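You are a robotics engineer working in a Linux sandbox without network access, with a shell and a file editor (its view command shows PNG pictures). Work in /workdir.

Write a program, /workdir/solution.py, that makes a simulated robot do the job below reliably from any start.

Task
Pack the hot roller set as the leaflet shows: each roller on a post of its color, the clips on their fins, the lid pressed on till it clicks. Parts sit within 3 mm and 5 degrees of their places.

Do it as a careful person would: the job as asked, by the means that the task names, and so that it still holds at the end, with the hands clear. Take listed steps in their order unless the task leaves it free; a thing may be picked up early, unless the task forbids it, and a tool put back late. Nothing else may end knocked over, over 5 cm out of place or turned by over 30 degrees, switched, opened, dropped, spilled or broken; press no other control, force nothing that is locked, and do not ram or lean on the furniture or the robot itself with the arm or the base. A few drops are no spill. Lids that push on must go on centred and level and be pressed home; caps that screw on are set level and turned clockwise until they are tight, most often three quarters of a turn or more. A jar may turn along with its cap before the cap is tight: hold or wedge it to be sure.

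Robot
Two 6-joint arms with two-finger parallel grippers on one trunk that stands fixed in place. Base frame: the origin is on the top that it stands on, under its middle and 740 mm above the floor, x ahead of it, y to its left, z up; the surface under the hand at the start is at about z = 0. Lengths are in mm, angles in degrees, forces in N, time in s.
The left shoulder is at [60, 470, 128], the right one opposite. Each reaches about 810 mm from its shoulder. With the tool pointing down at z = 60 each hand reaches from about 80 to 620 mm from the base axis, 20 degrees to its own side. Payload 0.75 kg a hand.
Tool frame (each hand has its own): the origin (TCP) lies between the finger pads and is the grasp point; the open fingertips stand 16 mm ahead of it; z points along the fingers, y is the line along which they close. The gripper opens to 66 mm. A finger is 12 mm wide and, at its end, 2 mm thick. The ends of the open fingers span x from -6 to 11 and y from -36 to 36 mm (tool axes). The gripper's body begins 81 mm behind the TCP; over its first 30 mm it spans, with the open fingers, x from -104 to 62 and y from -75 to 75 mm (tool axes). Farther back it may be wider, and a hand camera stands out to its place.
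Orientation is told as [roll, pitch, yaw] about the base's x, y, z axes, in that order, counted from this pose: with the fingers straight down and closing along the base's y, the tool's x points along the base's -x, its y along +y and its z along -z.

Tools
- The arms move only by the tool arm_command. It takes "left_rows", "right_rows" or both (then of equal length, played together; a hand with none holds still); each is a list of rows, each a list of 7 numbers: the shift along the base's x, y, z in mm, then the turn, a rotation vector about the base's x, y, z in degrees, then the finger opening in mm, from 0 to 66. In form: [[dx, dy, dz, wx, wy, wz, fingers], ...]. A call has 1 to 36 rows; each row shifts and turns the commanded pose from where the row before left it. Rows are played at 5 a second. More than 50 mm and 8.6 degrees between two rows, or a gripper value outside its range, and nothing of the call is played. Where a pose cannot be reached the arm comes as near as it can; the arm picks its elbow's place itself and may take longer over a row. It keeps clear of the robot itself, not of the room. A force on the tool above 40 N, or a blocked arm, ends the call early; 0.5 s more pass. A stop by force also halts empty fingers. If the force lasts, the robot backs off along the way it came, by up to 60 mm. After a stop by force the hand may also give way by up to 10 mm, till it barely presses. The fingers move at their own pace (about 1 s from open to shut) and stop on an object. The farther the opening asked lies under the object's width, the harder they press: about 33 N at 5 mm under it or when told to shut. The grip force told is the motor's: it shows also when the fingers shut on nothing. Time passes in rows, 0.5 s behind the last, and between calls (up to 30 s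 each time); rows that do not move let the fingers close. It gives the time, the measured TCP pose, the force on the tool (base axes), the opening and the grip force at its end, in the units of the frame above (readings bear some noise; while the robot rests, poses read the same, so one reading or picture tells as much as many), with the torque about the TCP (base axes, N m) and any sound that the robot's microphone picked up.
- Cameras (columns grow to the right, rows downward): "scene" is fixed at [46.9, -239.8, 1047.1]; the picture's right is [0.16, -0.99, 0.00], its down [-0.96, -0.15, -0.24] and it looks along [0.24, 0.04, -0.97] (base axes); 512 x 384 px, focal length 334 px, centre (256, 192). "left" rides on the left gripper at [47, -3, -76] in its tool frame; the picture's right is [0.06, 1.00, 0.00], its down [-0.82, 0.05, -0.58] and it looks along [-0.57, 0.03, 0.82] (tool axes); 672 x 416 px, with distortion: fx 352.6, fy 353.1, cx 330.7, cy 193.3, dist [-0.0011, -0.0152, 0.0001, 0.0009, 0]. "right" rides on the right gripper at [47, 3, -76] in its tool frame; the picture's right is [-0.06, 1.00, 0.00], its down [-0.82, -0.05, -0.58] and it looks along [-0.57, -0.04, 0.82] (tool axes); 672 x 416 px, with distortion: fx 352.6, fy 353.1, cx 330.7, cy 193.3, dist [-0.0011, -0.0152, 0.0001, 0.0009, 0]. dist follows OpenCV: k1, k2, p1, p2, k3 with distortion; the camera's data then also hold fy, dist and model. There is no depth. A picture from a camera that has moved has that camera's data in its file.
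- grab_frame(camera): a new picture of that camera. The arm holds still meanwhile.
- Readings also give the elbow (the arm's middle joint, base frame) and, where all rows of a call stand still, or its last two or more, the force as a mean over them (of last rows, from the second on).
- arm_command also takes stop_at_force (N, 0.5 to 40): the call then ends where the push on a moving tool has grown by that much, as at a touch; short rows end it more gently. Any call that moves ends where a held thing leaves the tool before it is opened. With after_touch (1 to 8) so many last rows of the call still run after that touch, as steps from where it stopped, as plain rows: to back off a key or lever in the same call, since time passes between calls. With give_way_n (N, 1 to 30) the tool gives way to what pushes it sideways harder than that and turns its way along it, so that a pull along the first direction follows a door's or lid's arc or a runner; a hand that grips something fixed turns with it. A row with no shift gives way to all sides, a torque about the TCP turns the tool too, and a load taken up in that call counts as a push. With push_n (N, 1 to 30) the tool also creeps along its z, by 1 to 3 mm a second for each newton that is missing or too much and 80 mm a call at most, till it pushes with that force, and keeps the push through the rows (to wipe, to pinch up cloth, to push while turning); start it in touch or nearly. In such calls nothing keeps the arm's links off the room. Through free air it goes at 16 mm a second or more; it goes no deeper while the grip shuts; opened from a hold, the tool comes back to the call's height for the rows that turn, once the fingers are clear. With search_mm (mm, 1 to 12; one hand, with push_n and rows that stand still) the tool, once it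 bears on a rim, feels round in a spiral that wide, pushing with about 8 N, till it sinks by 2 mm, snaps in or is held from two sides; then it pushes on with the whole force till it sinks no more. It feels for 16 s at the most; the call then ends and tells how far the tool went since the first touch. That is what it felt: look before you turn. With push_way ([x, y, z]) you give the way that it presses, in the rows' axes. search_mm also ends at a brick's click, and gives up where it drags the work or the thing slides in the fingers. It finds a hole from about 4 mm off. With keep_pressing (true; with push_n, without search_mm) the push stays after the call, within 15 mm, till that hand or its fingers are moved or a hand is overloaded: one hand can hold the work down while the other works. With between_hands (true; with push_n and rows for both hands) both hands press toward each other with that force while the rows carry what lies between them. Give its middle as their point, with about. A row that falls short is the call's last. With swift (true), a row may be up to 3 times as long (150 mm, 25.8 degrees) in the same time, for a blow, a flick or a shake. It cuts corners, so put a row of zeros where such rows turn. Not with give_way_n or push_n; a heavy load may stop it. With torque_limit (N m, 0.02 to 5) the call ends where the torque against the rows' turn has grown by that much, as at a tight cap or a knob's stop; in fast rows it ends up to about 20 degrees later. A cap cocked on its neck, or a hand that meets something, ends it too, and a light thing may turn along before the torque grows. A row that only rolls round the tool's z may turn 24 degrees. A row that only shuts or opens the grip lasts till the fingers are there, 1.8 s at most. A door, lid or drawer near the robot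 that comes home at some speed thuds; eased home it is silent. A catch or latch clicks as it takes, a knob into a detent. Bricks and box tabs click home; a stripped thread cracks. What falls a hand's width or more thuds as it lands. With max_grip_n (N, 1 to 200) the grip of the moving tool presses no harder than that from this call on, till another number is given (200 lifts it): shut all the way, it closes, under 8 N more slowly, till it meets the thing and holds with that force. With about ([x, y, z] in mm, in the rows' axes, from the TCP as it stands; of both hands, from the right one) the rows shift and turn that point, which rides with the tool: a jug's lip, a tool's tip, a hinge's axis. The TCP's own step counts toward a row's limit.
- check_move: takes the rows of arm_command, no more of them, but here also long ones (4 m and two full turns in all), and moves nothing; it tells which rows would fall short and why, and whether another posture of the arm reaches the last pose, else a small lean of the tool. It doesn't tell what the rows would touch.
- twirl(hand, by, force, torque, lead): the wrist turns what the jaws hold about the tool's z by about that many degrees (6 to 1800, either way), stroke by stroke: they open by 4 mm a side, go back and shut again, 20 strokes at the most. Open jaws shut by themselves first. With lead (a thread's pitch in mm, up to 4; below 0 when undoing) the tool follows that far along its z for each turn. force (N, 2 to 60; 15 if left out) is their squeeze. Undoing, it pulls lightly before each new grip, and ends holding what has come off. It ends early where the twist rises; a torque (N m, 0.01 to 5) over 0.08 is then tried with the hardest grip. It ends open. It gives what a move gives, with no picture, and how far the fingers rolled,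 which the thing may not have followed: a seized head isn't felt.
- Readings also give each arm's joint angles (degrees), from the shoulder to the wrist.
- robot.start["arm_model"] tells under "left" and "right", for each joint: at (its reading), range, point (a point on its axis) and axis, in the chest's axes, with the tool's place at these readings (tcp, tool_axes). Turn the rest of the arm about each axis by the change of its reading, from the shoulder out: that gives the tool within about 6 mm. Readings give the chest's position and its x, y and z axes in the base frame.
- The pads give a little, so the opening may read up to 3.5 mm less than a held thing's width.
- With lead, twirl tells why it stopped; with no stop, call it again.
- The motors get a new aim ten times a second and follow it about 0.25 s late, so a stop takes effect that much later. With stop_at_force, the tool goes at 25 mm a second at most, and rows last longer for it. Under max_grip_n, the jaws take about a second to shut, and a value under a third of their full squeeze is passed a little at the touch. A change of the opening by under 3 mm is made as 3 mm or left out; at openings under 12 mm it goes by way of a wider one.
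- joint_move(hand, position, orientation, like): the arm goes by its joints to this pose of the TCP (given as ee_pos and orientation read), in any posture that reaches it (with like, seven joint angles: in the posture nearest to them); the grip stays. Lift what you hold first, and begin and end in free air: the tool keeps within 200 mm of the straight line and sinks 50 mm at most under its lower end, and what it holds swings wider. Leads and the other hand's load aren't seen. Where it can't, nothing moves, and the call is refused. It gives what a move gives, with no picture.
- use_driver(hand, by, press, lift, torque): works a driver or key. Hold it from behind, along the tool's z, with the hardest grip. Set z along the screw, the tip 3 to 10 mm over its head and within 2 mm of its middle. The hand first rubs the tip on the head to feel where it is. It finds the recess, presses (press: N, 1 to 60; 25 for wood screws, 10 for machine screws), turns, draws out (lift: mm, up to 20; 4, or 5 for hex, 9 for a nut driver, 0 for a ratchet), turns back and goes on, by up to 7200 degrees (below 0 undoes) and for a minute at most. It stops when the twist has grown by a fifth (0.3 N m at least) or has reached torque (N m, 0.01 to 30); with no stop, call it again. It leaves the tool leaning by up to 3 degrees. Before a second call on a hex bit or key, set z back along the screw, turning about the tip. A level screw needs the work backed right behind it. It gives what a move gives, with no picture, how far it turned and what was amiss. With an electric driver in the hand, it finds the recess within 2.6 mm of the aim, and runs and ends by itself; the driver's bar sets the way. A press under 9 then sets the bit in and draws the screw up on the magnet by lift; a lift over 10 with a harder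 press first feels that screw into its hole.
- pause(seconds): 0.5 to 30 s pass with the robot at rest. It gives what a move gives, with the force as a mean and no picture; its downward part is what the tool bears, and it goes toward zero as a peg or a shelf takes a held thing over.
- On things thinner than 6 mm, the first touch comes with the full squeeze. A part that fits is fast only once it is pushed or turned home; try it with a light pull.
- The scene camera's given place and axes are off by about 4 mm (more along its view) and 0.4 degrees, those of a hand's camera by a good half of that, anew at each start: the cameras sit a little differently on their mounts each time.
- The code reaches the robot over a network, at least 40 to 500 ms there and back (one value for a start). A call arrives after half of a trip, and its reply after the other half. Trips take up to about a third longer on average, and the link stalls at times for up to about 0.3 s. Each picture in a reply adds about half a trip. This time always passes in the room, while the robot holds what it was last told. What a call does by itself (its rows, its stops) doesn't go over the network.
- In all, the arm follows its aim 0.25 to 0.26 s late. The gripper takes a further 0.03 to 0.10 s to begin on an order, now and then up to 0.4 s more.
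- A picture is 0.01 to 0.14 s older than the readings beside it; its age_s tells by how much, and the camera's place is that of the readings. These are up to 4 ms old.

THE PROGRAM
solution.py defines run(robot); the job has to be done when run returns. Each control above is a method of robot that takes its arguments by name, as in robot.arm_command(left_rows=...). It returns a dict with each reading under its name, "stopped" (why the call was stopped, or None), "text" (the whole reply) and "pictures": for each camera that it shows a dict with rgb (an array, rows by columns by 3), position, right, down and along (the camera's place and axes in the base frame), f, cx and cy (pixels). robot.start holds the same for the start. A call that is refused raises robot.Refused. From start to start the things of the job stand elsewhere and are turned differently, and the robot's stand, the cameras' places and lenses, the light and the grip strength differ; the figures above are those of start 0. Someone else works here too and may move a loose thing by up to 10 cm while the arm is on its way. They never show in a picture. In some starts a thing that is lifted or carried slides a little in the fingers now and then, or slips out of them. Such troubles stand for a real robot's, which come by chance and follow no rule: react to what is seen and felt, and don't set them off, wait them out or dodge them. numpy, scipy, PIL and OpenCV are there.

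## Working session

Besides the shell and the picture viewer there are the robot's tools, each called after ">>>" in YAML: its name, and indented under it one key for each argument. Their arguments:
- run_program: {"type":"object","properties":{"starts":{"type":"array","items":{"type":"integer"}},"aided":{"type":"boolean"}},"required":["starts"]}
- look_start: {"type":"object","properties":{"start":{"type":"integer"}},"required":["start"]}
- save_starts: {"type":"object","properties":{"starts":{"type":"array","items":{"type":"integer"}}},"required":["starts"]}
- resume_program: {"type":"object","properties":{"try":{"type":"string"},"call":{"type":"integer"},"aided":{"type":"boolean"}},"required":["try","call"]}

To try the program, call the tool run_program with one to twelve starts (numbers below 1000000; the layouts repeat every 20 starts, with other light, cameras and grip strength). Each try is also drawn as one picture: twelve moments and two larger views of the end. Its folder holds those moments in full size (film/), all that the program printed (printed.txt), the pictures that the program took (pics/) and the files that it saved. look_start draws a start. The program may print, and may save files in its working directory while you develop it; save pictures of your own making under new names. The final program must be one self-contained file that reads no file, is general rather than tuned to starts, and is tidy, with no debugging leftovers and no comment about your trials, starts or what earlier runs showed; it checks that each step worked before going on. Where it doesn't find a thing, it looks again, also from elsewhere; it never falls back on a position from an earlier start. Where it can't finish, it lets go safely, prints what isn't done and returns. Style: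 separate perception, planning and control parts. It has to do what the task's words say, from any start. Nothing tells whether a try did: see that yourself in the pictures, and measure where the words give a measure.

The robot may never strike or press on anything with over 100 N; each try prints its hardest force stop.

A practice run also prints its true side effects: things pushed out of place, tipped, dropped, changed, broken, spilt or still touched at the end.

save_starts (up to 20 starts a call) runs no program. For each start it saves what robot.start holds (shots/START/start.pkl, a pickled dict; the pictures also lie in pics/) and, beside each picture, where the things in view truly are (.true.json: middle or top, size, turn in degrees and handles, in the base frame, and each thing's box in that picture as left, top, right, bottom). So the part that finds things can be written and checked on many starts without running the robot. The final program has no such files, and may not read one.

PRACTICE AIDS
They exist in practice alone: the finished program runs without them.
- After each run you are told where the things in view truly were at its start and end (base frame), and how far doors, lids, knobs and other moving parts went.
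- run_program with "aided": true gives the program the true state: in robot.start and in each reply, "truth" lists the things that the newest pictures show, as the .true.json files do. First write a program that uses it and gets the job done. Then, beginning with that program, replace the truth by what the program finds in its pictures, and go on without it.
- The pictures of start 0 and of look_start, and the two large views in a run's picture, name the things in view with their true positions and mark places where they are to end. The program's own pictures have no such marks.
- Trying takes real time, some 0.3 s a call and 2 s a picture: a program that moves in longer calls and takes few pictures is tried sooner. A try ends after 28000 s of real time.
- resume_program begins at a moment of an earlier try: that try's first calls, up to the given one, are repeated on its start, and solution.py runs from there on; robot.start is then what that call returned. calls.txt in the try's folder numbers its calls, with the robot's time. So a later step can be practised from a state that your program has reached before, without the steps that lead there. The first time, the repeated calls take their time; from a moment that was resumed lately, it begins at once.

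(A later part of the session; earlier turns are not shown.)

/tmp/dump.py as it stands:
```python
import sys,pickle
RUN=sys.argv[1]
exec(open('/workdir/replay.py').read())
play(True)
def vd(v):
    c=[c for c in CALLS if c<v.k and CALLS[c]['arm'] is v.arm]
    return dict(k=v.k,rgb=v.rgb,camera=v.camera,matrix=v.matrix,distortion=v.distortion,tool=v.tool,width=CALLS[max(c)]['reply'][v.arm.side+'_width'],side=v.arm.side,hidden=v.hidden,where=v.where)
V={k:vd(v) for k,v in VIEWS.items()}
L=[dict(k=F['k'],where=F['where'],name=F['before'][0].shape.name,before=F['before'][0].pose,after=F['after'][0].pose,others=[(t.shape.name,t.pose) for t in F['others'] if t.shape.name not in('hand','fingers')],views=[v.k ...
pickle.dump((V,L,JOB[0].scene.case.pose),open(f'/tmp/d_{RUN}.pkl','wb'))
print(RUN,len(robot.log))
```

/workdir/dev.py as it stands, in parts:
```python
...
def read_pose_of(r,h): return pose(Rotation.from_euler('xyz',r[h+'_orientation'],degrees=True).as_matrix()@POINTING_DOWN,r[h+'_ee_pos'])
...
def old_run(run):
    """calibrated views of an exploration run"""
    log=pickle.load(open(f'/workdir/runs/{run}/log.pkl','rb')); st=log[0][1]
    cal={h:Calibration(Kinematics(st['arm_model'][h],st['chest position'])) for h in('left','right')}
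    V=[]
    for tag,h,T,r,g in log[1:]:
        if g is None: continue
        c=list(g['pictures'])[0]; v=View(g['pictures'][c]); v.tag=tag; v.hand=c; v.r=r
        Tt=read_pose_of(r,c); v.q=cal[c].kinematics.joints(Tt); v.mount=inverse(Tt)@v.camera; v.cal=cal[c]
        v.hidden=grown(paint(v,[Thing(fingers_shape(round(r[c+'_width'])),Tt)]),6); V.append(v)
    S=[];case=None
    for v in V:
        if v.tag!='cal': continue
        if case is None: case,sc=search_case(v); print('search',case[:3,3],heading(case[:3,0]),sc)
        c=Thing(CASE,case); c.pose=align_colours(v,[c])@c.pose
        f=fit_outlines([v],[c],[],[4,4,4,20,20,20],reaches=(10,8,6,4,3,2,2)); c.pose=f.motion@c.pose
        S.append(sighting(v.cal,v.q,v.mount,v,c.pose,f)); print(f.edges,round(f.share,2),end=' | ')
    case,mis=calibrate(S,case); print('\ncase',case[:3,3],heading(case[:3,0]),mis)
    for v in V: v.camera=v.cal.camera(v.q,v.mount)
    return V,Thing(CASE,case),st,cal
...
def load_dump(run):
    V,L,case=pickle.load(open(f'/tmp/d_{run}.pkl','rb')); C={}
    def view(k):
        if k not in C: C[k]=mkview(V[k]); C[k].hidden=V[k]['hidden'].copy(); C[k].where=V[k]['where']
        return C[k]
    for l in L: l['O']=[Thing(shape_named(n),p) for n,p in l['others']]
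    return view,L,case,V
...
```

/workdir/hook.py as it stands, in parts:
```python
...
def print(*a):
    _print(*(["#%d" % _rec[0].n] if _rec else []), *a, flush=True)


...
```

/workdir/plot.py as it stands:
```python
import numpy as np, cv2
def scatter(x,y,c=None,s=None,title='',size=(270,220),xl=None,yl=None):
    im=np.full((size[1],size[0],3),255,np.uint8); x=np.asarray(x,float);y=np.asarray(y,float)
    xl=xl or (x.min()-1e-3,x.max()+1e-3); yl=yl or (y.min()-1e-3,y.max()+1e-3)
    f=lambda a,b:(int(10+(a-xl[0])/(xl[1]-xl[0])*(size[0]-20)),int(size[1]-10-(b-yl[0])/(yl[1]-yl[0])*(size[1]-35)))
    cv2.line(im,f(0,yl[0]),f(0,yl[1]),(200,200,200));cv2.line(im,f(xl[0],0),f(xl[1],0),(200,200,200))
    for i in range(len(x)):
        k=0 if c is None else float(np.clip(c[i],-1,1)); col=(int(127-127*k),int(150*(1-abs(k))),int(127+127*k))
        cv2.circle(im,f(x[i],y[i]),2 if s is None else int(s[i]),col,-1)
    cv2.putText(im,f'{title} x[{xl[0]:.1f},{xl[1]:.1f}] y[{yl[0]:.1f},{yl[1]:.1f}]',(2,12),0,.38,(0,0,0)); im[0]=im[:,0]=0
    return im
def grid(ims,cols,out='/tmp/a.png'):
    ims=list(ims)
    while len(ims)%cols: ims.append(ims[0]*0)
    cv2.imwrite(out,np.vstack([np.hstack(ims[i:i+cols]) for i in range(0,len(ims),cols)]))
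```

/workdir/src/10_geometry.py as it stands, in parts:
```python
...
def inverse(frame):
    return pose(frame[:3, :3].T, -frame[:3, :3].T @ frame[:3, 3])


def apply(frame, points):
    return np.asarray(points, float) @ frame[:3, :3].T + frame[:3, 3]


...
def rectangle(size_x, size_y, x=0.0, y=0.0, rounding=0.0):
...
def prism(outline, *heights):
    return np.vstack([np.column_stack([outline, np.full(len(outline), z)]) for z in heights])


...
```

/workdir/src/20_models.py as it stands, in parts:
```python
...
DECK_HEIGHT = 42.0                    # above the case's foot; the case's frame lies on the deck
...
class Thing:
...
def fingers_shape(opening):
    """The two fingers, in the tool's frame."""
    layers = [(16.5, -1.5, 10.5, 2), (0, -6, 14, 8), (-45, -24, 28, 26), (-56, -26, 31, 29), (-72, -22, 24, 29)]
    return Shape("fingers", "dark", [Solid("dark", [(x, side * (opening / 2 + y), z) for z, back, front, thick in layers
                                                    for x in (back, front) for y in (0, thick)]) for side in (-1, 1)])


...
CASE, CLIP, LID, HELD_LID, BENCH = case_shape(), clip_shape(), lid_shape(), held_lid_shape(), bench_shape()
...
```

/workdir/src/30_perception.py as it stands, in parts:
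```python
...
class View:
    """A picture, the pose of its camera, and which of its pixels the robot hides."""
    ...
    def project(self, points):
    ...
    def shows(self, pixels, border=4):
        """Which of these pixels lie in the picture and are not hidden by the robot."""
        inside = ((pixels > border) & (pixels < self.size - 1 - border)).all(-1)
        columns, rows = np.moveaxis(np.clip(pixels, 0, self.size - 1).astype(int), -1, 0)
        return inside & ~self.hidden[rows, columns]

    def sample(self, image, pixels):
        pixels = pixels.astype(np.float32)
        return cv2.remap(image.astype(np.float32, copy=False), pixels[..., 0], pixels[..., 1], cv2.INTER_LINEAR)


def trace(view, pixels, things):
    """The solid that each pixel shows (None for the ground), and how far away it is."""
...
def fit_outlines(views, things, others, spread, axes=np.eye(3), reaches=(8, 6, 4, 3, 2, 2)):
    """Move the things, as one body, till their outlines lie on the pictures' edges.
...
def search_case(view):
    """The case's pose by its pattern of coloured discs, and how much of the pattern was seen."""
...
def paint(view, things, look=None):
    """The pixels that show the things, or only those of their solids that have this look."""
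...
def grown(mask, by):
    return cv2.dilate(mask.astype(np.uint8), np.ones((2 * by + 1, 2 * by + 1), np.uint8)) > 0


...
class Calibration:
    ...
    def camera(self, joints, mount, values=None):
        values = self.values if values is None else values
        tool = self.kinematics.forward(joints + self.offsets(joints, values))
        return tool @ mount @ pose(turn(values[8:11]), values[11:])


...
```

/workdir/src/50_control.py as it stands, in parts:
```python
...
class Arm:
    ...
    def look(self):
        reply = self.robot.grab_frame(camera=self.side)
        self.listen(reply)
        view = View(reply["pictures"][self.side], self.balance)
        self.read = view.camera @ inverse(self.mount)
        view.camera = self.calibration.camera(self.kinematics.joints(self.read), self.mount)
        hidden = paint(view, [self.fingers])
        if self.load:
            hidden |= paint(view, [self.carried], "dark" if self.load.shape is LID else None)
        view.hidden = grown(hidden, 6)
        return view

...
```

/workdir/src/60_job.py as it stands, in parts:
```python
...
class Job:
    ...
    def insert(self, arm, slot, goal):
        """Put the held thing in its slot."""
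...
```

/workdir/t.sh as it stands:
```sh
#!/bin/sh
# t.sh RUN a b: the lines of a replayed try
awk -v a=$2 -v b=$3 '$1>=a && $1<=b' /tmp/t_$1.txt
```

```bash
cd /workdir && cat /tmp/o1 /tmp/o2 | tr '\n' ' '; ./t.sh 014_start136 160 171 | cut -c1-170; grep ">>>" /tmp/t_014_start125.txt | head -22 | cut -c1-170; python3 - <<'E'
import pickle,numpy as np
np.set_printoptions(precision=0,suppress=True,linewidth=200)
SN,cal=pickle.load(open('/tmp/s_014_start136.pkl','rb'))
for s in SN:
    if 160<s['k']<172: print(s['k'],[(n[:4],p[:3,3].round().tolist(),round(p[2,2],1)) for n,p in s['loose']])
E
```

```text
014_start130 6 014_start136 389 014_start125 432 014_start132 544 014_start140 551 014_start138 379 160 fit update/update/update clip 60 0.95 rot [-0.6 -0.1 -6.3] d [0.1 -1.7 -0.1] at [301.6 -123.8 28.2]
160 fit update/update/update clip 35 0.9 rot [0.7 -1.8 5.9] d [-0.5 -0.8 -0.1] at [203.5 -149.4 28.1]
161 r ook_at/travel/go 6 tcp [367 -439 302] err [0.7 0.2 0.8] 0.4 F [-3 1 -1] w 65.8 
163 r ook_at/travel/go 8 tcp [391 -205 291] err [1.6 -1.7 -1.] 0.3 F [-3 -2 -3] w 65.8 
164 fit update/update/update purple roller 43 0.96 rot [0.1 -0. -0.7] d [1.4 1. -0.1] at [453.5 -282.8 41.6]
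164 fit update/update/update purple roller 26 1.0 rot [-0. -0. -0.6] d [-0.3 0.9 -0.1] at [388.2 -195.2 41.6]
164 fit update/update/update pink roller 73 0.91 rot [0.1 -0.2 -2.7] d [0.5 0.1 -0.8] at [499.2 -212.2 40.9]
165 r ook_at/travel/go 6 tcp [404 -306 179] err [-0.3 0. 0.] 0.1 F [3 2 1] w 65.8 
166 fit update/update/update pink roller 13 0.87 rot [-0. -0. 0.1] d [1.4 0.9 0.1] at [389.2 -198.3 41.8]
166 fit update/update/update pink roller 93 0.9 rot [0.1 -0.1 -0.6] d [1.1 0.3 -1.3] at [499.6 -211.4 40.4]
166 fit update/update/update clip 20 0.27 rot [5.2 -0.6 -12.3] d [-2.9 -1.1 -0.1] at [539.4 -476.9 18.7]
166 >>> purple roller 1: the purple roller is no longer where it was
167 r ook_at/travel/go 5 tcp [345 -230 180] err [-0.5 0.4 1.1] 0.2 F [3 2 1] w 65.8 
168 fit update/update/update pink roller 86 0.91 rot [0.1 -0.1 -1.7] d [1.2 0. -1.1] at [500.3 -211.8 40.6]
168 fit update/update/update pink roller 12 0.48 rot [0. 0. -0.3] d [0. -1.3 -0.1] at [387.1 -198.3 41.6]
168 fit update/update/update pink roller 78 0.86 rot [0.1 -0.1 -1.4] d [1.5 0.8 -1.3] at [485.1 -109.4 40.4]
168 fit update/update/update clip 28 0.36 rot [2. 2.6 0.8] d [-3.1 5. -0.3] at [537.9 -355.7 18.5]
168 fit update/update/update clip 84 0.99 rot [0.2 0.6 -5.8] d [-0. -0.5 0.5] at [300.8 -124.7 28.7]
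168 fit take/inspect/refine purple roller 91 0.76 rot [0.1 0.1 -4.1] d [0.4 0.6 -0.4] at [388.5 -194.6 41.1]
169 r nspect/travel/go 13 tcp [319 -189 92] err [-1.5 0.2 -1.] 0.5 F [0 1 1] w 65.8 
170 fit update/update/update pink roller 117 0.87 rot [0. -0.1 2.1] d [0.9 0.2 -0.8] at [484.5 -110. 40.9]
170 fit update/update/update clip 41 0.41 rot [0.1 15.3 0.8] d [-4.8 6.9 3.5] at [536.2 -353.8 22.4]
170 fit update/update/update clip 19 0.42 rot [-4.3 1.1 -1.3] d [-1.9 0.7 -0.4] at [532.2 -502.5 18.4]
170 fit update/update/update clip 84 0.99 rot [0.2 0.6 -5.8] d [-0. -0.5 0.5] at [300.8 -124.7 28.7]
170 fit take/inspect/refine purple roller 218 0.8 rot [-0.3 0.3 -2.9] d [-0.1 -0.3 -0.7] at [388.4 -194.9 40.4]
170 >>> PLAN right purple roller [388.4 -194.9 40.4] tilt 0 slot None cost 28.7 pad [-5. 0. 37.] across [0. 1. 0.] lean 45 45
171 r ake/pick/pick/go 5 tcp [381 -193 114] err [-0.7 1.2 0.4] 0.2 F [0 -1 1] w 33.8 
58 >>> PLAN right teal roller [395.9 -165. 41.4] tilt 0 slot None cost 6.0 pad [0. 0. 54.] across [-0.7 0.7 0.] lean 0 0
78 >>> PLAN left teal roller [167.7 -79.7 35.4] tilt 0 slot teal roller 1 cost 1.6 pad [0. 0. 54.] across [1. -0. 0.] lean 25 25
103 >>> PLAN right teal roller [468.1 -113.9 40.3] tilt 0 slot teal roller 2 cost 5.1 pad [0. 0. 54.] across [-0.7 0.7 0.] lean 35 35
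126 >>> PLAN right teal roller [376.3 -252.9 40.2] tilt 0 slot teal roller 3 cost 2.8 pad [0. 0. 54.] across [-0.7 0.7 0.] lean 30 30
149 >>> PLAN right purple roller [408.1 -333.2 39.7] tilt 1 slot None cost 6.0 pad [0. 0. 54.] across [-0.3 1. 0.] lean 0 1
169 >>> PLAN left purple roller [168.5 -77.9 34.6] tilt 0 slot purple roller 1 cost 2.1 pad [0. 0. 54.] across [1. 0.3 0.] lean 25 25
194 >>> PLAN right purple roller [500.2 -253.5 39.3] tilt 0 slot purple roller 2 cost 3.4 pad [0. 0. 54.] across [-0.3 1. 0.] lean 35 35
217 >>> PLAN right purple roller [427.4 -244.2 40.1] tilt 0 slot purple roller 3 cost 2.2 pad [0. 0. 54.] across [-0.5 0.9 0.] lean 25 25
243 >>> PLAN right pink roller [474.1 -199.3 40.] tilt 1 slot pink roller 1 cost 5.2 pad [0. 0. 54.] across [-0.5 0.9 0.] lean 35 35
268 >>> PLAN right pink roller [317.2 -205.4 39.7] tilt 0 slot pink roller 2 cost 3.4 pad [0. 0. 54.] across [-0.7 0.7 0.] lean 30 30
293 >>> PLAN right pink roller [364.7 -325.6 38.5] tilt 0 slot pink roller 3 cost 2.5 pad [0. 0. 54.] across [-0.5 0.9 0.] lean 20 20
300 >>> pink roller 3: the pink roller slipped out of the hand
312 >>> PLAN right pink roller [364.1 -306. 17.7] tilt 88 slot None cost 20.9 pad [-7. 0. 54.] across [-0. -1. 0.] lean 4 2
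331 >>> PLAN right pink roller [431.8 -308.1 18.] tilt 89 slot None cost 18.6 pad [-6. 0. 57.] across [-0. -1. 0.] lean 25 64
338 >>> pink roller 3: the right arm was not able to get there
340 >>> pink roller 3: the right arm was not able to get there
342 >>> pink roller 3: the right arm was not able to get there
344 >>> pink roller 3: the right arm was not able to get there
346 >>> pink roller 3: the right arm was not able to get there
348 >>> pink roller 3: the right arm was not able to get there
350 >>> pink roller 3: the right arm was not able to get there
352 >>> pink roller 3: the right arm was not able to get there
162 [('lid', [390.0, 314.0, 8.0], np.float64(1.0)), ('pink', [307.0, -319.0, 9.0], np.float64(1.0)), ('pink', [500.0, -211.0, 9.0], np.float64(1.0)), ('pink', [485.0, -110.0, 8.0], np.float64(1.0)), ('pink', [390.0, -196.0, 10.0], np.float64(1.0)), ('clip', [204.0, -149.0, 9.0], np.float64(1.0)), ('clip', [302.0, -124.0, 9.0], np.float64(1.0)), ('clip', [135.0, -147.0, -0.0], np.float64(1.0)), ('clip', [532.0, -480.0, -1.0], np.float64(1.0)), ('clip', [533.0, -525.0, -0.0], np.float64(1.0))]
164 [('lid', [390.0, 314.0, 8.0], np.float64(1.0)), ('purp', [388.0, -195.0, 9.0], np.float64(1.0)), ('purp', [453.0, -283.0, 9.0], np.float64(1.0)), ('pink', [499.0, -212.0, 9.0], np.float64(1.0)), ('pink', [307.0, -319.0, 9.0], np.float64(1.0)), ('pink', [485.0, -110.0, 8.0], np.float64(1.0)), ('pink', [390.0, -196.0, 10.0], np.float64(1.0)), ('clip', [204.0, -149.0, 9.0], np.float64(1.0)), ('clip', [302.0, -124.0, 9.0], np.float64(1.0)), ('clip', [135.0, -147.0, -0.0], np.float64(1.0)), ('clip', [532.0, -480.0, -1.0], np.float64(1.0)), ('clip', [533.0, -525.0, -0.0], np.float64(1.0))]
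166 [('lid', [390.0, 314.0, 8.0], np.float64(1.0)), ('purp', [388.0, -195.0, 9.0], np.float64(1.0)), ('pink', [500.0, -211.0, 8.0], np.float64(1.0)), ('pink', [307.0, -319.0, 9.0], np.float64(1.0)), ('pink', [485.0, -110.0, 8.0], np.float64(1.0)), ('pink', [390.0, -196.0, 10.0], np.float64(1.0)), ('clip', [204.0, -149.0, 9.0], np.float64(1.0)), ('clip', [302.0, -124.0, 9.0], np.float64(1.0)), ('clip', [135.0, -147.0, -0.0], np.float64(1.0)), ('clip', [532.0, -480.0, -1.0], np.float64(1.0)), ('clip', [533.0, -525.0, -0.0], np.float64(1.0))]
168 [('lid', [390.0, 314.0, 8.0], np.float64(1.0)), ('purp', [388.0, -195.0, 9.0], np.float64(1.0)), ('pink', [500.0, -212.0, 8.0], np.float64(1.0)), ('pink', [485.0, -109.0, 8.0], np.float64(1.0)), ('pink', [307.0, -319.0, 9.0], np.float64(1.0)), ('pink', [390.0, -196.0, 10.0], np.float64(1.0)), ('clip', [301.0, -125.0, 10.0], np.float64(1.0)), ('clip', [204.0, -149.0, 9.0], np.float64(1.0)), ('clip', [135.0, -147.0, -0.0], np.float64(1.0)), ('clip', [532.0, -480.0, -1.0], np.float64(1.0)), ('clip', [533.0, -525.0, -0.0], np.float64(1.0))]
170 [('lid', [390.0, 314.0, 8.0], np.float64(1.0)), ('purp', [388.0, -195.0, 9.0], np.float64(1.0)), ('pink', [485.0, -110.0, 9.0], np.float64(1.0)), ('pink', [500.0, -212.0, 8.0], np.float64(1.0)), ('pink', [307.0, -319.0, 9.0], np.float64(1.0)), ('pink', [390.0, -196.0, 10.0], np.float64(1.0)), ('clip', [301.0, -125.0, 10.0], np.float64(1.0)), ('clip', [204.0, -149.0, 9.0], np.float64(1.0)), ('clip', [135.0, -147.0, -0.0], np.float64(1.0)), ('clip', [532.0, -480.0, -1.0], np.float64(1.0)), ('clip', [533.0, -525.0, -0.0], np.float64(1.0))]
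```

```bash
cd /workdir && cat /tmp/o1 /tmp/o2 | tr '\n' ' '; cat > /tmp/f1.py <<'E'
exec(open('/workdir/dev.py').read())
view,L,case,V=load_dump('014_start136')
ims=[]
def cm(v):
    o=(v.rgb*.25).astype(np.uint8)
    for n,c in (('teal',(0,255,255)),('purple',(120,60,255)),('pink',(255,60,120)),('orange',(255,160,0))): o[v.colours[n]]=c
    return o
for k in (40,164,166):
    k=min(V,key=lambda x:abs(x-k)); v=view(k)
    ims+=[np.ascontiguousarray(a[::-1,::-1,::-1]) for a in (v.rgb.clip(0,255).astype(np.uint8),cm(v))]
grid(ims,2)
E
python3 /tmp/f1.py
```

```text
014_start130 6 014_start136 389 014_start125 432 014_start132 544 014_start140 551 014_start138 379 
```

View /tmp/a.png

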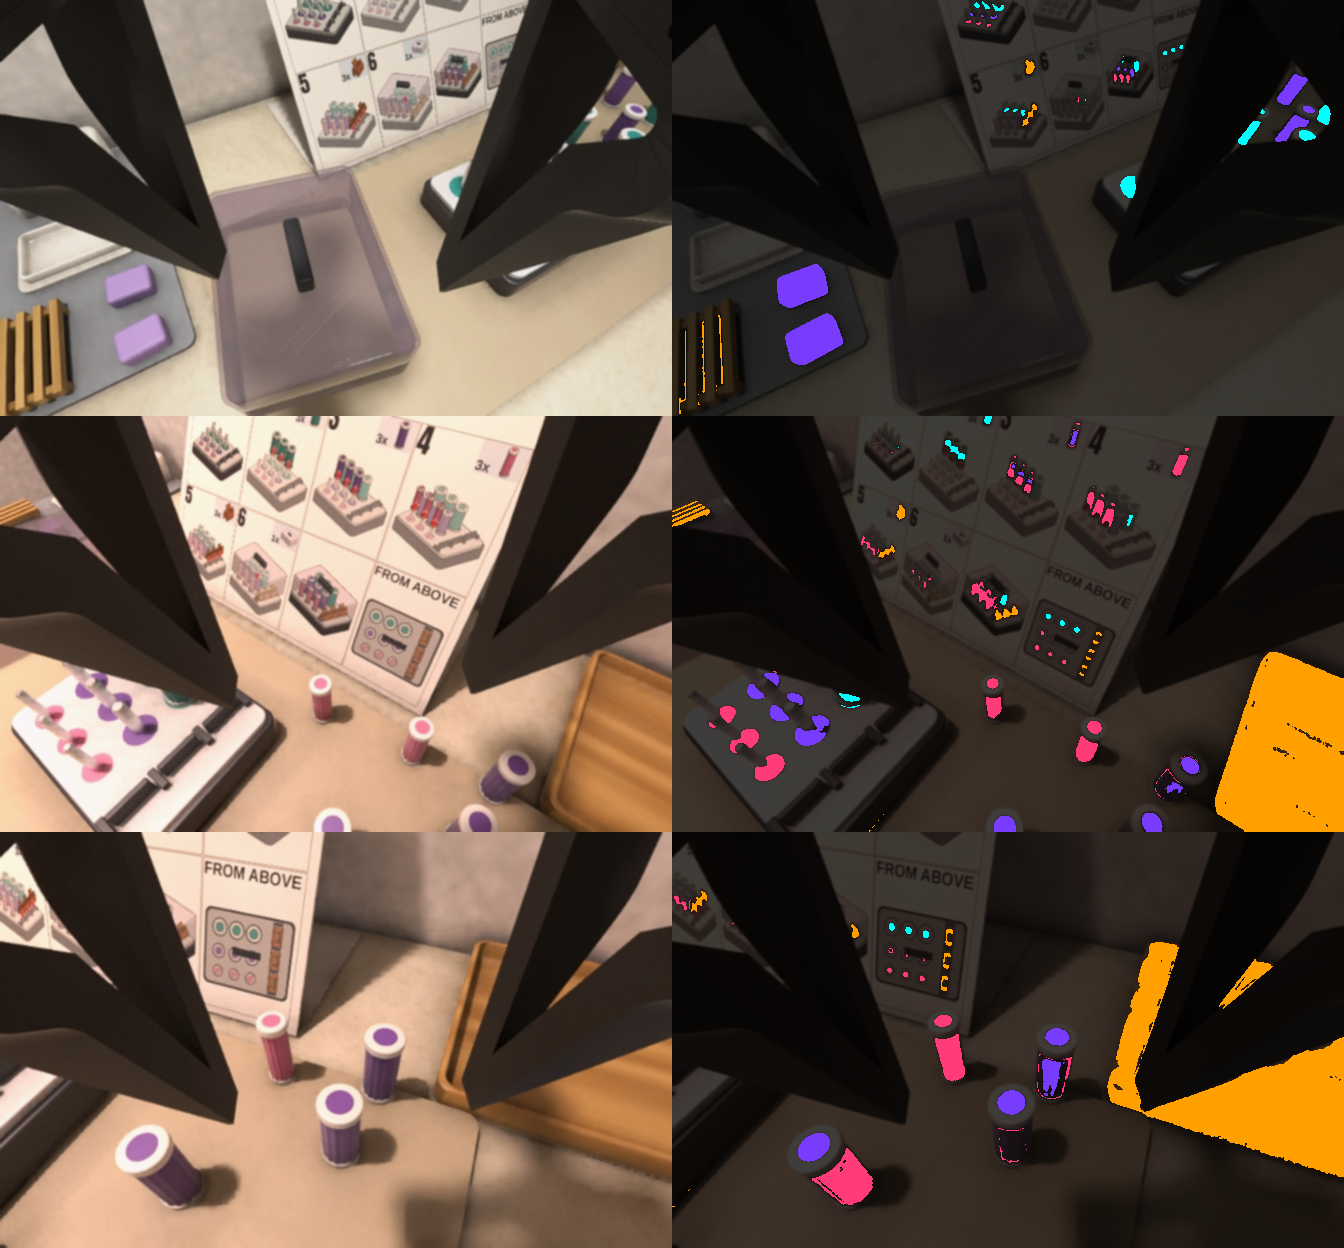

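```bash
cd /workdir && cat /tmp/o1 /tmp/o2 | tr '\n' ' '; cat > /tmp/f2.py <<'E'
exec(open('/workdir/dev.py').read())
import os
out={}
for run in sorted(glob.glob('/workdir/runs/01[124]_*/log.pkl')):
    run=run.split('/')[-2]
    f=open(f'/workdir/runs/{run}/log.pkl','rb'); first=pickle.load(f)
    if isinstance(first,tuple): st,log=first[0],first[1][:50]
    else:
        st,log=first,[]
        try:
            for _ in range(50): log.append(pickle.load(f))
        except Exception: pass
    for side in('left','right'):
        rows=[]
        for n,a,r in log:
            if n!='grab_frame' or a['camera']!=side: continue
            p=dict(r['pictures'][side]); p['rgb']=cv2.imdecode(p['rgb'],1); v=View(p)
            mount=inverse(read_pose_of(st,side))@View(st['pictures'][side]).camera
            v.hidden=grown(paint(v,[Thing(fingers_shape(66),v.camera@inverse(mount))]),8)
            c,sh=search_case(v)
            if sh<.3: continue
            c=Thing(CASE,c); fit=fit_outlines([v],[c],[],(4,4,4,20,20,20),reaches=(10,8,6,4,3,2,2))
            if fit.share<.6 or fit.edges<250: continue
            c.pose=fit.motion@c.pose; d={}
            for look in('white','teal','purple','pink'):
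                m=~grown(~paint(v,[c],look)|v.hidden,3); d[look]=np.median(v.rgb[m],axis=0) if m.sum()>20 else np.full(3,np.nan)
                if look=='white': d['clip']=(v.rgb[m].max(1)>250).mean()
            ring=np.vstack([prism(rectangle(165+2*g,215+2*g,rounding=30+g),-DECK_HEIGHT) for g in (25,35,45)])
            ring=np.vstack([(ring+np.roll(ring,1,0)*w)/(1+w) for w in (0,.3,1,3)])
            px=v.project(apply(c.pose,ring)); ok=v.shows(px)&np.isinf(trace(v,px,[c])[1])
            d['board']=np.median(v.sample(v.rgb,px[ok][None])[0],axis=0); rows.append(d)
            if len(rows)==3: break
        if rows: out[run,side]=rows; print(run[-3:],side[0],' '.join(f"{k} {np.round(np.nanmedian([d[k] for d in rows],axis=0),2 if k=='clip' else 0)}" for k in rows[0]).replace('.',''),flush=True)
pickle.dump(out,open('/tmp/wb.pkl','wb'))
E
python3 /tmp/f2.py 2>&1 | grep -v Warn
```

```text
014_start130 6 014_start136 389 014_start125 432 014_start132 544 014_start140 551 014_start138 379 101 l white [158 156 141] clip 00 teal [ 40 111  95] purple [ 89  62 106] pink [98 50 57] board [153 139 105]
101 r white [213 202 184] clip 00 teal [ 59 137 120] purple [126  86 144] pink [232 129 150] board [186 164 127]
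104 l white [161 155 142] clip 005 teal [ 61 145 129] purple [75 52 87] pink [111  56  67] board [195 174 138]
104 r white [219 220 207] clip 00 teal [ 58 144 130] purple [125  90 152] pink [224 137 159] board [188 173 138]
106 l white [183 174 152] clip 019 teal [ 58 144 120] purple [121  83 134] pink [153  80  87] board [207 183 138]
106 r white [230 225 212] clip 007 teal [ 71 155 141] purple [141 101 164] pink [242 142 167] board [208 186 150]
107 l white [188 169 158] clip 012 teal [ 52 119 108] purple [ 97  63 108] pink [165  81  98] board [186 156 123]
107 r white [194 188 183] clip 00 teal [ 57 125 117] purple [112  81 138] pink [206 116 144] board [160 145 118]
121 l white [216 201 191] clip 022 teal [ 54 136 124] purple [113  75 134] pink [123  60  74] board [199 172 138]
121 r white [254 248 240] clip 069 teal [ 76 166 155] purple [152 108 181] pink [254 155 188] board [223 197 163]
122 l white [150 148 147] clip 00 teal [ 56 137 134] purple [56 38 70] pink [129  68  88] board [190 173 149]
122 r white [237 232 239] clip 015 teal [ 70 153 154] purple [141 104 182] pink [246 155 195] board [208 188 166]
123 l white [165 166 160] clip 00 teal [ 52 138 127] purple [114  83 147] pink [148  83 102] board [188 174 143]
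123 r white [205 211 207] clip 00 teal [ 64 143 137] purple [128  98 164] pink [225 141 172] board [184 176 147]
124 l white [154 150 138] clip 00 teal [ 57 142 126] purple [64 45 76] pink [98 50 59] board [186 168 133]
124 r white [197 197 188] clip 00 teal [ 56 127 117] purple [115  87 140] pink [206 132 153] board [171 157 129]
125 l white [195 197 194] clip 00 teal [ 43 110 105] purple [69 50 91] pink [173  96 124] board [177 165 138]
125 r white [205 202 195] clip 00 teal [ 59 132 124] purple [117  85 143] pink [210 123 150] board [182 165 135]
126 l white [163 164 165] clip 00 teal [ 45 125 122] purple [105  76 143] pink [135  75  96] board [178 165 142]
126 r white [254 252 251] clip 056 teal [ 84 173 169] purple [162 122 199] pink [254 171 213] board [229 211 182]
127 l white [165 157 145] clip 001 teal [ 48 122 109] purple [105  73 124] pink [167  86 104] board [197 175 139]
127 r white [203 194 180] clip 00 teal [ 64 138 123] purple [126  89 142] pink [221 126 146] board [192 169 133]
128 l white [123 125 123] clip 00 teal [ 52 135 131] purple [53 40 71] pink [95 52 65] board [168 159 136]
128 r white [212 216 215] clip 00 teal [ 58 142 137] purple [123  94 161] pink [222 137 171] board [187 176 151]
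131 l white [157 160 162] clip 018 teal [ 57 146 143] purple [56 40 75] pink [191 109 143] board [194 183 160]
131 r white [212 215 215] clip 00 teal [ 60 142 138] purple [119  90 159] pink [220 132 167] board [191 179 153]
121 l white [215 200 191] clip 022 teal [ 54 137 125] purple [112  74 133] pink [123  61  74] board [203 175 142]
121 r white [254 249 241] clip 069 teal [ 76 164 153] purple [152 108 182] pink [254 154 189] board [222 197 164]
125 l white [182 184 180] clip 00 teal [ 43 111 104] purple [71 50 93] pink [102  54  69] board [176 165 138]
125 r white [204 201 195] clip 00 teal [ 58 132 123] purple [117  86 144] pink [210 123 150] board [182 165 135]
132 l white [193 191 183] clip 00 teal [ 50 129 118] purple [109  74 136] pink [139  75  93] board [168 152 124]
132 r white [254 254 239] clip 059 teal [ 70 171 153] purple [154 114 182] pink [254 162 187] board [234 216 171]
133 l white [141 137 129] clip 00 teal [ 45 114 104] purple [75 52 92] pink [130  68  83] board [185 167 137]
133 r white [221 215 206] clip 00 teal [ 61 142 131] purple [127  89 153] pink [236 138 165] board [193 173 141]
134 l white [145 143 143] clip 007 teal [ 57 138 135] purple [64 45 84] pink [129  67  88] board [201 183 159]
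134 r white [232 232 237] clip 017 teal [ 66 154 152] purple [137 101 180] pink [244 154 194] board [204 190 166]
135 l white [174 173 170] clip 00 teal [ 48 129 122] purple [109  78 143] pink [99 52 67] board [171 158 133]
135 r white [213 209 204] clip 00 teal [ 63 140 131] purple [123  90 153] pink [227 133 163] board [187 169 141]
136 l white [187 178 168] clip 00 teal [ 49 122 110] purple [76 51 88] pink [106  52  63] board [195 171 138]
136 r white [255 236 206] clip 082 teal [ 79 158 133] purple [161 102 153] pink [254 154 161] board [241 192 142]
137 l white [147 145 135] clip 00 teal [ 57 145 132] purple [ 98  75 119] pink [115  59  72] board [183 169 138]
137 r white [211 201 184] clip 00 teal [ 57 134 118] purple [121  81 138] pink [219 122 142] board [195 171 134]
138 l white [150 151 152] clip 00 teal [ 42 118 115] purple [101  73 138] pink [110  59  76] board [168 157 135]
138 r white [213 208 210] clip 00 teal [ 51 126 123] purple [121  88 155] pink [216 125 159] board [181 163 140]
139 l white [209 206 196] clip 00 teal [ 55 140 128] purple [69 48 83] pink [200 111 135] board [187 170 137]
139 r white [254 252 248] clip 063 teal [ 75 165 156] purple [154 114 187] pink [254 158 190] board [224 205 171]
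140 l white [177 173 159] clip 006 teal [ 57 148 131] purple [129  91 154] pink [129  66  79] board [186 173 137]
140 r white [205 203 189] clip 00 teal [ 63 136 121] purple [122  89 141] pink [210 127 146] board [184 168 131]
```

```bash
cd /workdir && cat /tmp/o1 /tmp/o2 | tr '\n' ' '; ps aux | grep dump.py | head; free -m
```

```text
agent     5985  0.0  0.0   4320  2668 ?        S    19:39   0:00 grep dump.py
               total        used        free      shared  buff/cache   available
Mem:            3984        1446        1656          13        1126        2538
Swap:              0           0           0
```

```bash
cd /workdir && ./t.sh 014_start140 284 302 | grep -v "update/update" | cut -c1-200; echo; ./t.sh 014_start125 296 332 | grep -v "update/update" | cut -c1-200
```

```text
285 r t/park/travel/go 14 tcp [299 -469 262] err [-0.9 0.9 1.8] 0.5 F [2 -1 2] w 65.9 
286 l ook_at/travel/go 14 tcp [76 186 298] err [1.3 0.6 -2.7] 0.6 F [0 2 -3] w 65.9 
288 l t/park/travel/go 14 tcp [300 470 261] err [-0.4 0.3 0.7] 0.4 F [3 0 3] w 65.9 
289 r ook_at/travel/go 10 tcp [75 -339 157] err [-0.2 0.2 -0.1] 0.7 F [-1 2 1] w 65.9 
290 fit take/inspect/refine pink roller 107 0.88 rot [-1.5 -0.1 0.1] d [0.7 -0.2 -0.8] at [165.6 -365. 9.4]
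291 r nspect/travel/go 10 tcp [177 -362 94] err [0.4 -0.3 -0.6] 0.5 F [0 0 1] w 65.9 
292 fit take/inspect/refine pink roller 224 0.84 rot [-5.3 -0. 0.3] d [0. 0.1 0.] at [164.2 -365.1 10.3]
292 >>> PLAN right pink roller [164.2 -365.1 10.3] tilt 88 slot None cost 21.5 pad [-7. 0. 53.] across [-0. -1. 0.] lean 10 8
293 r ake/pick/pick/go 4 tcp [167 -362 87] err [18.9 2.3 27.2] 0.8 F [2 1 1] w 32.0 
294 fit pick/pick/confirm pink roller 137 0.77 rot [0. -0. 0.2] d [0.1 -0.4 -0.6] at [164.3 -365.5 9.8]
295 r ake/pick/pick/go 4 tcp [160 -364 76] err [11.9 1.3 24.] 0.7 F [2 0 2] w 32.0 
296 r e/pick/pick/feel 12 tcp [159 -363 75] err [11.4 1.8 45.1] 0.9 F [1 0 1] w 32.0 
297 r e/pick/pick/feel 13 tcp [159 -363 75] err [11.3 1.7 53.] 0.8 F [2 0 1] w 32.0 
298 r e/pick/pick/feel 13 tcp [159 -363 75] err [11.1 1.7 52.8] 0.8 F [1 1 1] w 32.0 
299 r e/pick/pick/feel 13 tcp [159 -364 74] err [11. 1.6 52.7] 0.8 F [2 -1 0] w 32.0 
300 r e/pick/pick/grip 2 tcp [158 -363 74] F [0 1 1] w 0.0 
300 >>> pink roller 3: the fingers missed the pink roller
301 r and/release/grip 2 tcp [159 -364 74] F [0 1 0] w 42.1 
302 r _hand/release/go 5 tcp [159 -363 126] err [0.9 0.5 2.2] 0.5 F [0 0 -2] w 42.1 

296 r ake/pick/pick/go 1 tcp [365 -327 102] err [0.2 -0.8 -0.8] 0.5 F [0 0 2] w 42.9 
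297 r e/pick/pick/feel 8 tcp [366 -327 74] err [0.7 -1.3 0.] 0.2 F [0 0 1] w 42.9 
298 r e/pick/pick/feel 4 tcp [364 -326 65] err [-0.7 0.1 -0.6] 0.5 F [1 0 1] w 42.9 
299 r e/pick/pick/grip 2 tcp [364 -326 65] F [0 0 3] w 20.0 
300 >>> pink roller 3: the pink roller slipped out of the hand
301 r and/release/grip 2 tcp [377 -268 210] err [39.8 -202.7 4.1] 34.8 F [-1 0 -1] w 42.3 
302 r _hand/release/go 3 tcp [375 -270 231] err [-2. -1.8 0.6] 0.6 F [0 0 -2] w 42.3 
303 r ook_at/travel/go 5 tcp [295 -322 303] err [1.1 -0.9 -1.9] 0.5 F [1 0 -2] w 66.1 
305 r ook_at/travel/go 8 tcp [179 -126 302] err [-1.5 1.7 1.3] 0.5 F [-2 -3 -2] w 66.1 
307 r ook_at/travel/go 7 tcp [312 -243 302] err [0.7 -0.9 0.8] 0.7 F [2 2 3] w 66.1 
309 r ook_at/travel/go 7 tcp [278 -351 157] err [1.5 1.3 -0.7] 0.6 F [2 1 1] w 66.1 
310 fit take/inspect/refine pink roller 116 0.94 rot [-0.7 -0.7 0.] d [0.7 0.4 -0.8] at [361.4 -307.4 18.6]
311 r nspect/travel/go 7 tcp [358 -311 106] err [-0.1 0.1 1.5] 0.6 F [1 0 2] w 66.1 
312 fit take/inspect/refine pink roller 249 0.85 rot [0.4 0.2 -0.] d [0.1 0. -0.2] at [364. -306.1 17.7]
312 >>> PLAN right pink roller [364.1 -306. 17.7] tilt 88 slot None cost 20.9 pad [-7. 0. 54.] across [-0. -1. 0.] lean 4 2
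313 r ake/pick/pick/go 3 tcp [349 -317 84] err [0.2 -1.8 -1.5] 0.3 F [-1 1 1] w 38.9 
314 fit pick/pick/confirm pink roller 160 0.83 rot [0.1 -0.2 0.1] d [-2.5 -1.6 -0.1] at [361.5 -307.6 17.6]
315 r ake/pick/pick/go 1 tcp [346 -317 79] err [0.2 -0. 1.2] 0.2 F [0 0 2] w 38.9 
316 r e/pick/pick/feel 10 tcp [346 -316 38] err [-0.3 1. -0.5] 0.4 F [1 0 2] w 38.9 
317 r e/pick/pick/feel 4 tcp [347 -318 30] err [0.7 -0.4 -0.5] 0.4 F [-1 0 2] w 38.9 
318 r e/pick/pick/grip 2 tcp [346 -319 28] F [0 1 1] w 20.3 
319 r t_down/travel/go 7 tcp [404 -325 172] err [-1.9 -1. 3.3] 0.3 F [-4 -2 -2] w 20.3 foot [448.3 -299.3 162.5] t89.9 
320 fit set_down/measure_load pink roller 177 0.76 rot [0.1 -0.2 0.5] d [-0.9 0.4 1.1] at [420. -315.5 164.2]
320 fit set_down/measure_load pink roller 197 0.84 rot [0.1 -0.3 0.6] d [-0.8 0.4 1.1] at [420.2 -315.3 164.8]
321 r t_down/travel/go 4 tcp [418 -317 103] err [2.9 1.9 -1.5] 0.5 F [1 0 1] w 20.3 foot [462. -290.8 94.6] t90.4 
322 r set_down/go 4 tcp [416 -318 60] err [0.2 0.8 0.3] 0.2 F [1 1 0] w 20.3 foot [459.4 -292.2 50.8] t89.8 
323 fit set_down/measure_load pink roller 181 0.78 rot [0.1 -0.2 0.1] d [0.1 0.1 0.] at [431.4 -308.3 51.1]
323 fit set_down/measure_load pink roller 193 0.82 rot [-0.1 0.1 0.1] d [0. 0.1 -0.] at [431.5 -308.3 51.6]
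324 r set_down/feel 6 tcp [414 -320 40] err [-1.7 -0.7 -1.1] 0.2 F [1 0 3] w 20.3 foot [457.6 -293.7 31.5] t89.9 
325 r set_down/feel 10 tcp [415 -319 28] err [-0.4 0.2 10.5] 0.2 F [-1 0 0] w 20.3 foot [458.9 -292.7 19.3] t90.1 STOP
326 r own/release/grip 2 tcp [415 -319 28] F [0 0 0] w 42.3 
327 r _down/release/go 5 tcp [413 -320 76] err [-1.6 -1.1 -2.2] 0.6 F [0 -1 -2] w 42.3 
328 r ook_at/travel/go 8 tcp [343 -347 158] err [1.7 1.3 0.7] 0.2 F [3 2 1] w 66.1 
329 fit take/inspect/refine pink roller 115 0.97 rot [-1. -0.8 0.1] d [0.8 0.4 -1.] at [431.7 -308.1 18.1]
330 r nspect/travel/go 7 tcp [426 -307 104] err [-0.8 0.6 0.3] 0.5 F [2 1 1] w 66.1 
331 fit take/inspect/refine pink roller 267 0.92 rot [-1.4 -0.6 -0.] d [0. -0. -0.1] at [431.8 -308.1 18.]
331 >>> PLAN right pink roller [431.8 -308.1 18.] tilt 89 slot None cost 18.6 pad [-6. 0. 57.] across [-0. -1. 0.] lean 25 64
332 r ake/pick/pick/go 7 tcp [411 -321 66] err [-0.7 -1. -3.2] 0.4 F [0 1 2] w 42.9 
```

>>> save_starts:
  starts: [200,201,202,203,204,205,206,207,208,209,210,211,212,213,214,215,216,217,218,219]

```text
shots/200: start.pkl, pics/000_scene.true.json, pics/000_right.true.json, pics/000_left.true.json
shots/201: start.pkl, pics/000_scene.true.json, pics/000_right.true.json, pics/000_left.true.json
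shots/202: start.pkl, pics/000_scene.true.json, pics/000_right.true.json, pics/000_left.true.json
shots/203: start.pkl, pics/000_scene.true.json, pics/000_right.true.json, pics/000_left.true.json
shots/204: start.pkl, pics/000_scene.true.json, pics/000_right.true.json, pics/000_left.true.json
shots/205: start.pkl, pics/000_scene.true.json, pics/000_right.true.json, pics/000_left.true.json
shots/206: start.pkl, pics/000_scene.true.json, pics/000_right.true.json, pics/000_left.true.json
shots/207: start.pkl, pics/000_scene.true.json, pics/000_right.true.json, pics/000_left.true.json
shots/208: start.pkl, pics/000_scene.true.json, pics/000_right.true.json, pics/000_left.true.json
shots/209: start.pkl, pics/000_scene.true.json, pics/000_right.true.json, pics/000_left.true.json
shots/210: start.pkl, pics/000_scene.true.json, pics/000_right.true.json, pics/000_left.true.json
shots/211: start.pkl, pics/000_scene.true.json, pics/000_right.true.json, pics/000_left.true.json
shots/212: start.pkl, pics/000_scene.true.json, pics/000_right.true.json, pics/000_left.true.json
shots/213: start.pkl, pics/000_scene.true.json, pics/000_right.true.json, pics/000_left.true.json
shots/214: start.pkl, pics/000_scene.true.json, pics/000_right.true.json, pics/000_left.true.json
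shots/215: start.pkl, pics/000_scene.true.json, pics/000_right.true.json, pics/000_left.true.json
shots/216: start.pkl, pics/000_scene.true.json, pics/000_right.true.json, pics/000_left.true.json
shots/217: start.pkl, pics/000_scene.true.json, pics/000_right.true.json, pics/000_left.true.json
shots/218: start.pkl, pics/000_scene.true.json, pics/000_right.true.json, pics/000_left.true.json
shots/219: start.pkl, pics/000_scene.true.json, pics/000_right.true.json, pics/000_left.true.json
```

```bash
cd /workdir && cat > /tmp/g1.py <<'E'
import json,glob,pickle,numpy as np,os
rows={}
for d in glob.glob('/workdir/shots/*'):
    n=int(d.split('/')[-1]); T={}
    for f in glob.glob(d+'/pics/*.true.json'):
        for t in json.load(open(f))['things']: T[t['name'],tuple(t['centre'])]=t
    y=[c for (nm,c) in T if nm=='hot roller case']; lid=[c for (nm,c) in T if nm=='roller case lid']; lf=[(c,t['size']) for (nm,c),t in T.items() if 'leaflet' in nm]
    s=pickle.load(open(d+'/start.pkl','rb'))
    odd=[(nm[:6],tuple(map(int,c))) for (nm,c) in T if ('hot roller' in nm and nm.endswith('roller') and c[2]<38) or (nm=='roller clip' and c[2] not in(19,28,29))]
    rows[n%20,n]=f"{n}: y0 {y and int(y[0][1])} lid {lid and list(map(int,lid[0][:2]))} leaflet {lf and (list(map(int,lf[0][0][:2])))} elbow {s['left_joint angles'][3]:.0f} {odd or ''}"
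for k in sorted(rows): print(rows[k])
print(lf)
E
python3 /tmp/g1.py; cat /tmp/o2
```

```text
0: y0 -30 lid [352, 191] leaflet [636, -59] elbow 29 [('small ', (166, -366, 11))]
120: y0 [] lid [352, 191] leaflet [] elbow 99 [('small ', (166, -366, 11))]
200: y0 [] lid [352, 191] leaflet [] elbow 94 [('small ', (166, -366, 11))]
1: y0 -30 lid [375, 229] leaflet [643, -20] elbow 15 
201: y0 -30 lid [375, 229] leaflet [] elbow 15 
2: y0 70 lid [338, 348] leaflet [641, 22] elbow 54 
202: y0 70 lid [338, 348] leaflet [641, 22] elbow 40 
3: y0 -30 lid [363, 268] leaflet [645, -31] elbow 41 
203: y0 -30 lid [363, 268] leaflet [645, -31] elbow 43 
4: y0 70 lid [325, 310] leaflet [640, 50] elbow 45 
204: y0 70 lid [325, 310] leaflet [] elbow 39 
5: y0 20 lid [352, 303] leaflet [] elbow 38 
205: y0 20 lid [352, 303] leaflet [641, 9] elbow 24 
6: y0 [] lid [356, 253] leaflet [] elbow 94 
206: y0 -30 lid [356, 253] leaflet [] elbow 34 
7: y0 -30 lid [368, 234] leaflet [] elbow 38 
207: y0 -30 lid [368, 234] leaflet [647, -25] elbow 34 
8: y0 120 lid [323, 415] leaflet [638, 65] elbow 80 
208: y0 120 lid [323, 415] leaflet [638, 65] elbow 82 
9: y0 [] lid [381, 209] leaflet [] elbow 99 
129: y0 [] lid [381, 209] leaflet [] elbow 86 
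209: y0 [] lid [381, 209] leaflet [] elbow 80 
10: y0 20 lid [398, 260] leaflet [] elbow 41 
130: y0 20 lid [398, 260] leaflet [637, 5] elbow 11 
210: y0 20 lid [398, 260] leaflet [637, 5] elbow 31 
11: y0 70 lid [375, 358] leaflet [] elbow 52 
211: y0 70 lid [375, 358] leaflet [644, 102] elbow 47 
12: y0 [] lid [398, 198] leaflet [] elbow 80 [('roller', (181, -304, 24)), ('roller', (175, -240, 23))]
212: y0 -80 lid [398, 198] leaflet [] elbow 36 [('roller', (181, -304, 24)), ('roller', (175, -240, 23))]
13: y0 20 lid [402, 309] leaflet [] elbow 42 
213: y0 20 lid [402, 309] leaflet [642, 1] elbow 60 
14: y0 70 lid [370, 353] leaflet [] elbow 69 
214: y0 70 lid [370, 353] leaflet [] elbow 49 
15: y0 [] lid [357, 278] leaflet [] elbow 83 [('large ', (544, -319, 32)), ('roller', (185, -243, 25))]
215: y0 [] lid [357, 278] leaflet [] elbow 92 [('large ', (544, -319, 32)), ('roller', (185, -243, 25))]
16: y0 20 lid [387, 313] leaflet [] elbow 46 
216: y0 20 lid [387, 313] leaflet [636, 15] elbow 46 
17: y0 70 lid [358, 305] leaflet [645, 138] elbow 41 
217: y0 70 lid [358, 305] leaflet [645, 138] elbow 70 
18: y0 [] lid [358, 205] leaflet [] elbow 83 [('roller', (159, -180, 11))]
218: y0 -30 lid [358, 205] leaflet [] elbow 32 [('roller', (159, -180, 11))]
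19: y0 20 lid [400, 256] leaflet [634, -2] elbow 37 
219: y0 20 lid [400, 256] leaflet [634, -2] elbow 37 
[((643.0, -20.0, 133.0), [420.0, 193.0, 265.0])]
014_start140 551
014_start138 379
014_start137 500
014_start134 698
014_start135 499
014_start139 490
```

```bash
cd /workdir && ls runs/014_start138 runs/014_start138/film; python3 - <<'E'
import cv2,glob,sys
sys.path.insert(0,'/workdir')
from plot import grid
f=sorted(glob.glob('/workdir/runs/014_start138/film/*'))
ims=[cv2.imread(f[8]),cv2.imread('/workdir/shots/200/pics/000_scene.png')]
print([i.shape for i in ims])
grid([cv2.resize(i,(800,600)) for i in ims],2)
E
```

```text
runs/014_start138:
calls.txt
film
film.png
log.pkl
pics
printed.txt
solution.py

runs/014_start138/film:
00_0s.png
01_26s.png
02_66s.png
03_89s.png
04_119s.png
05_154s.png
06_214s.png
07_267s.png
08_335s.png
09_418s.png
10_587s.png
11_682s.png
[(400, 640, 3), (384, 512, 3)]
```

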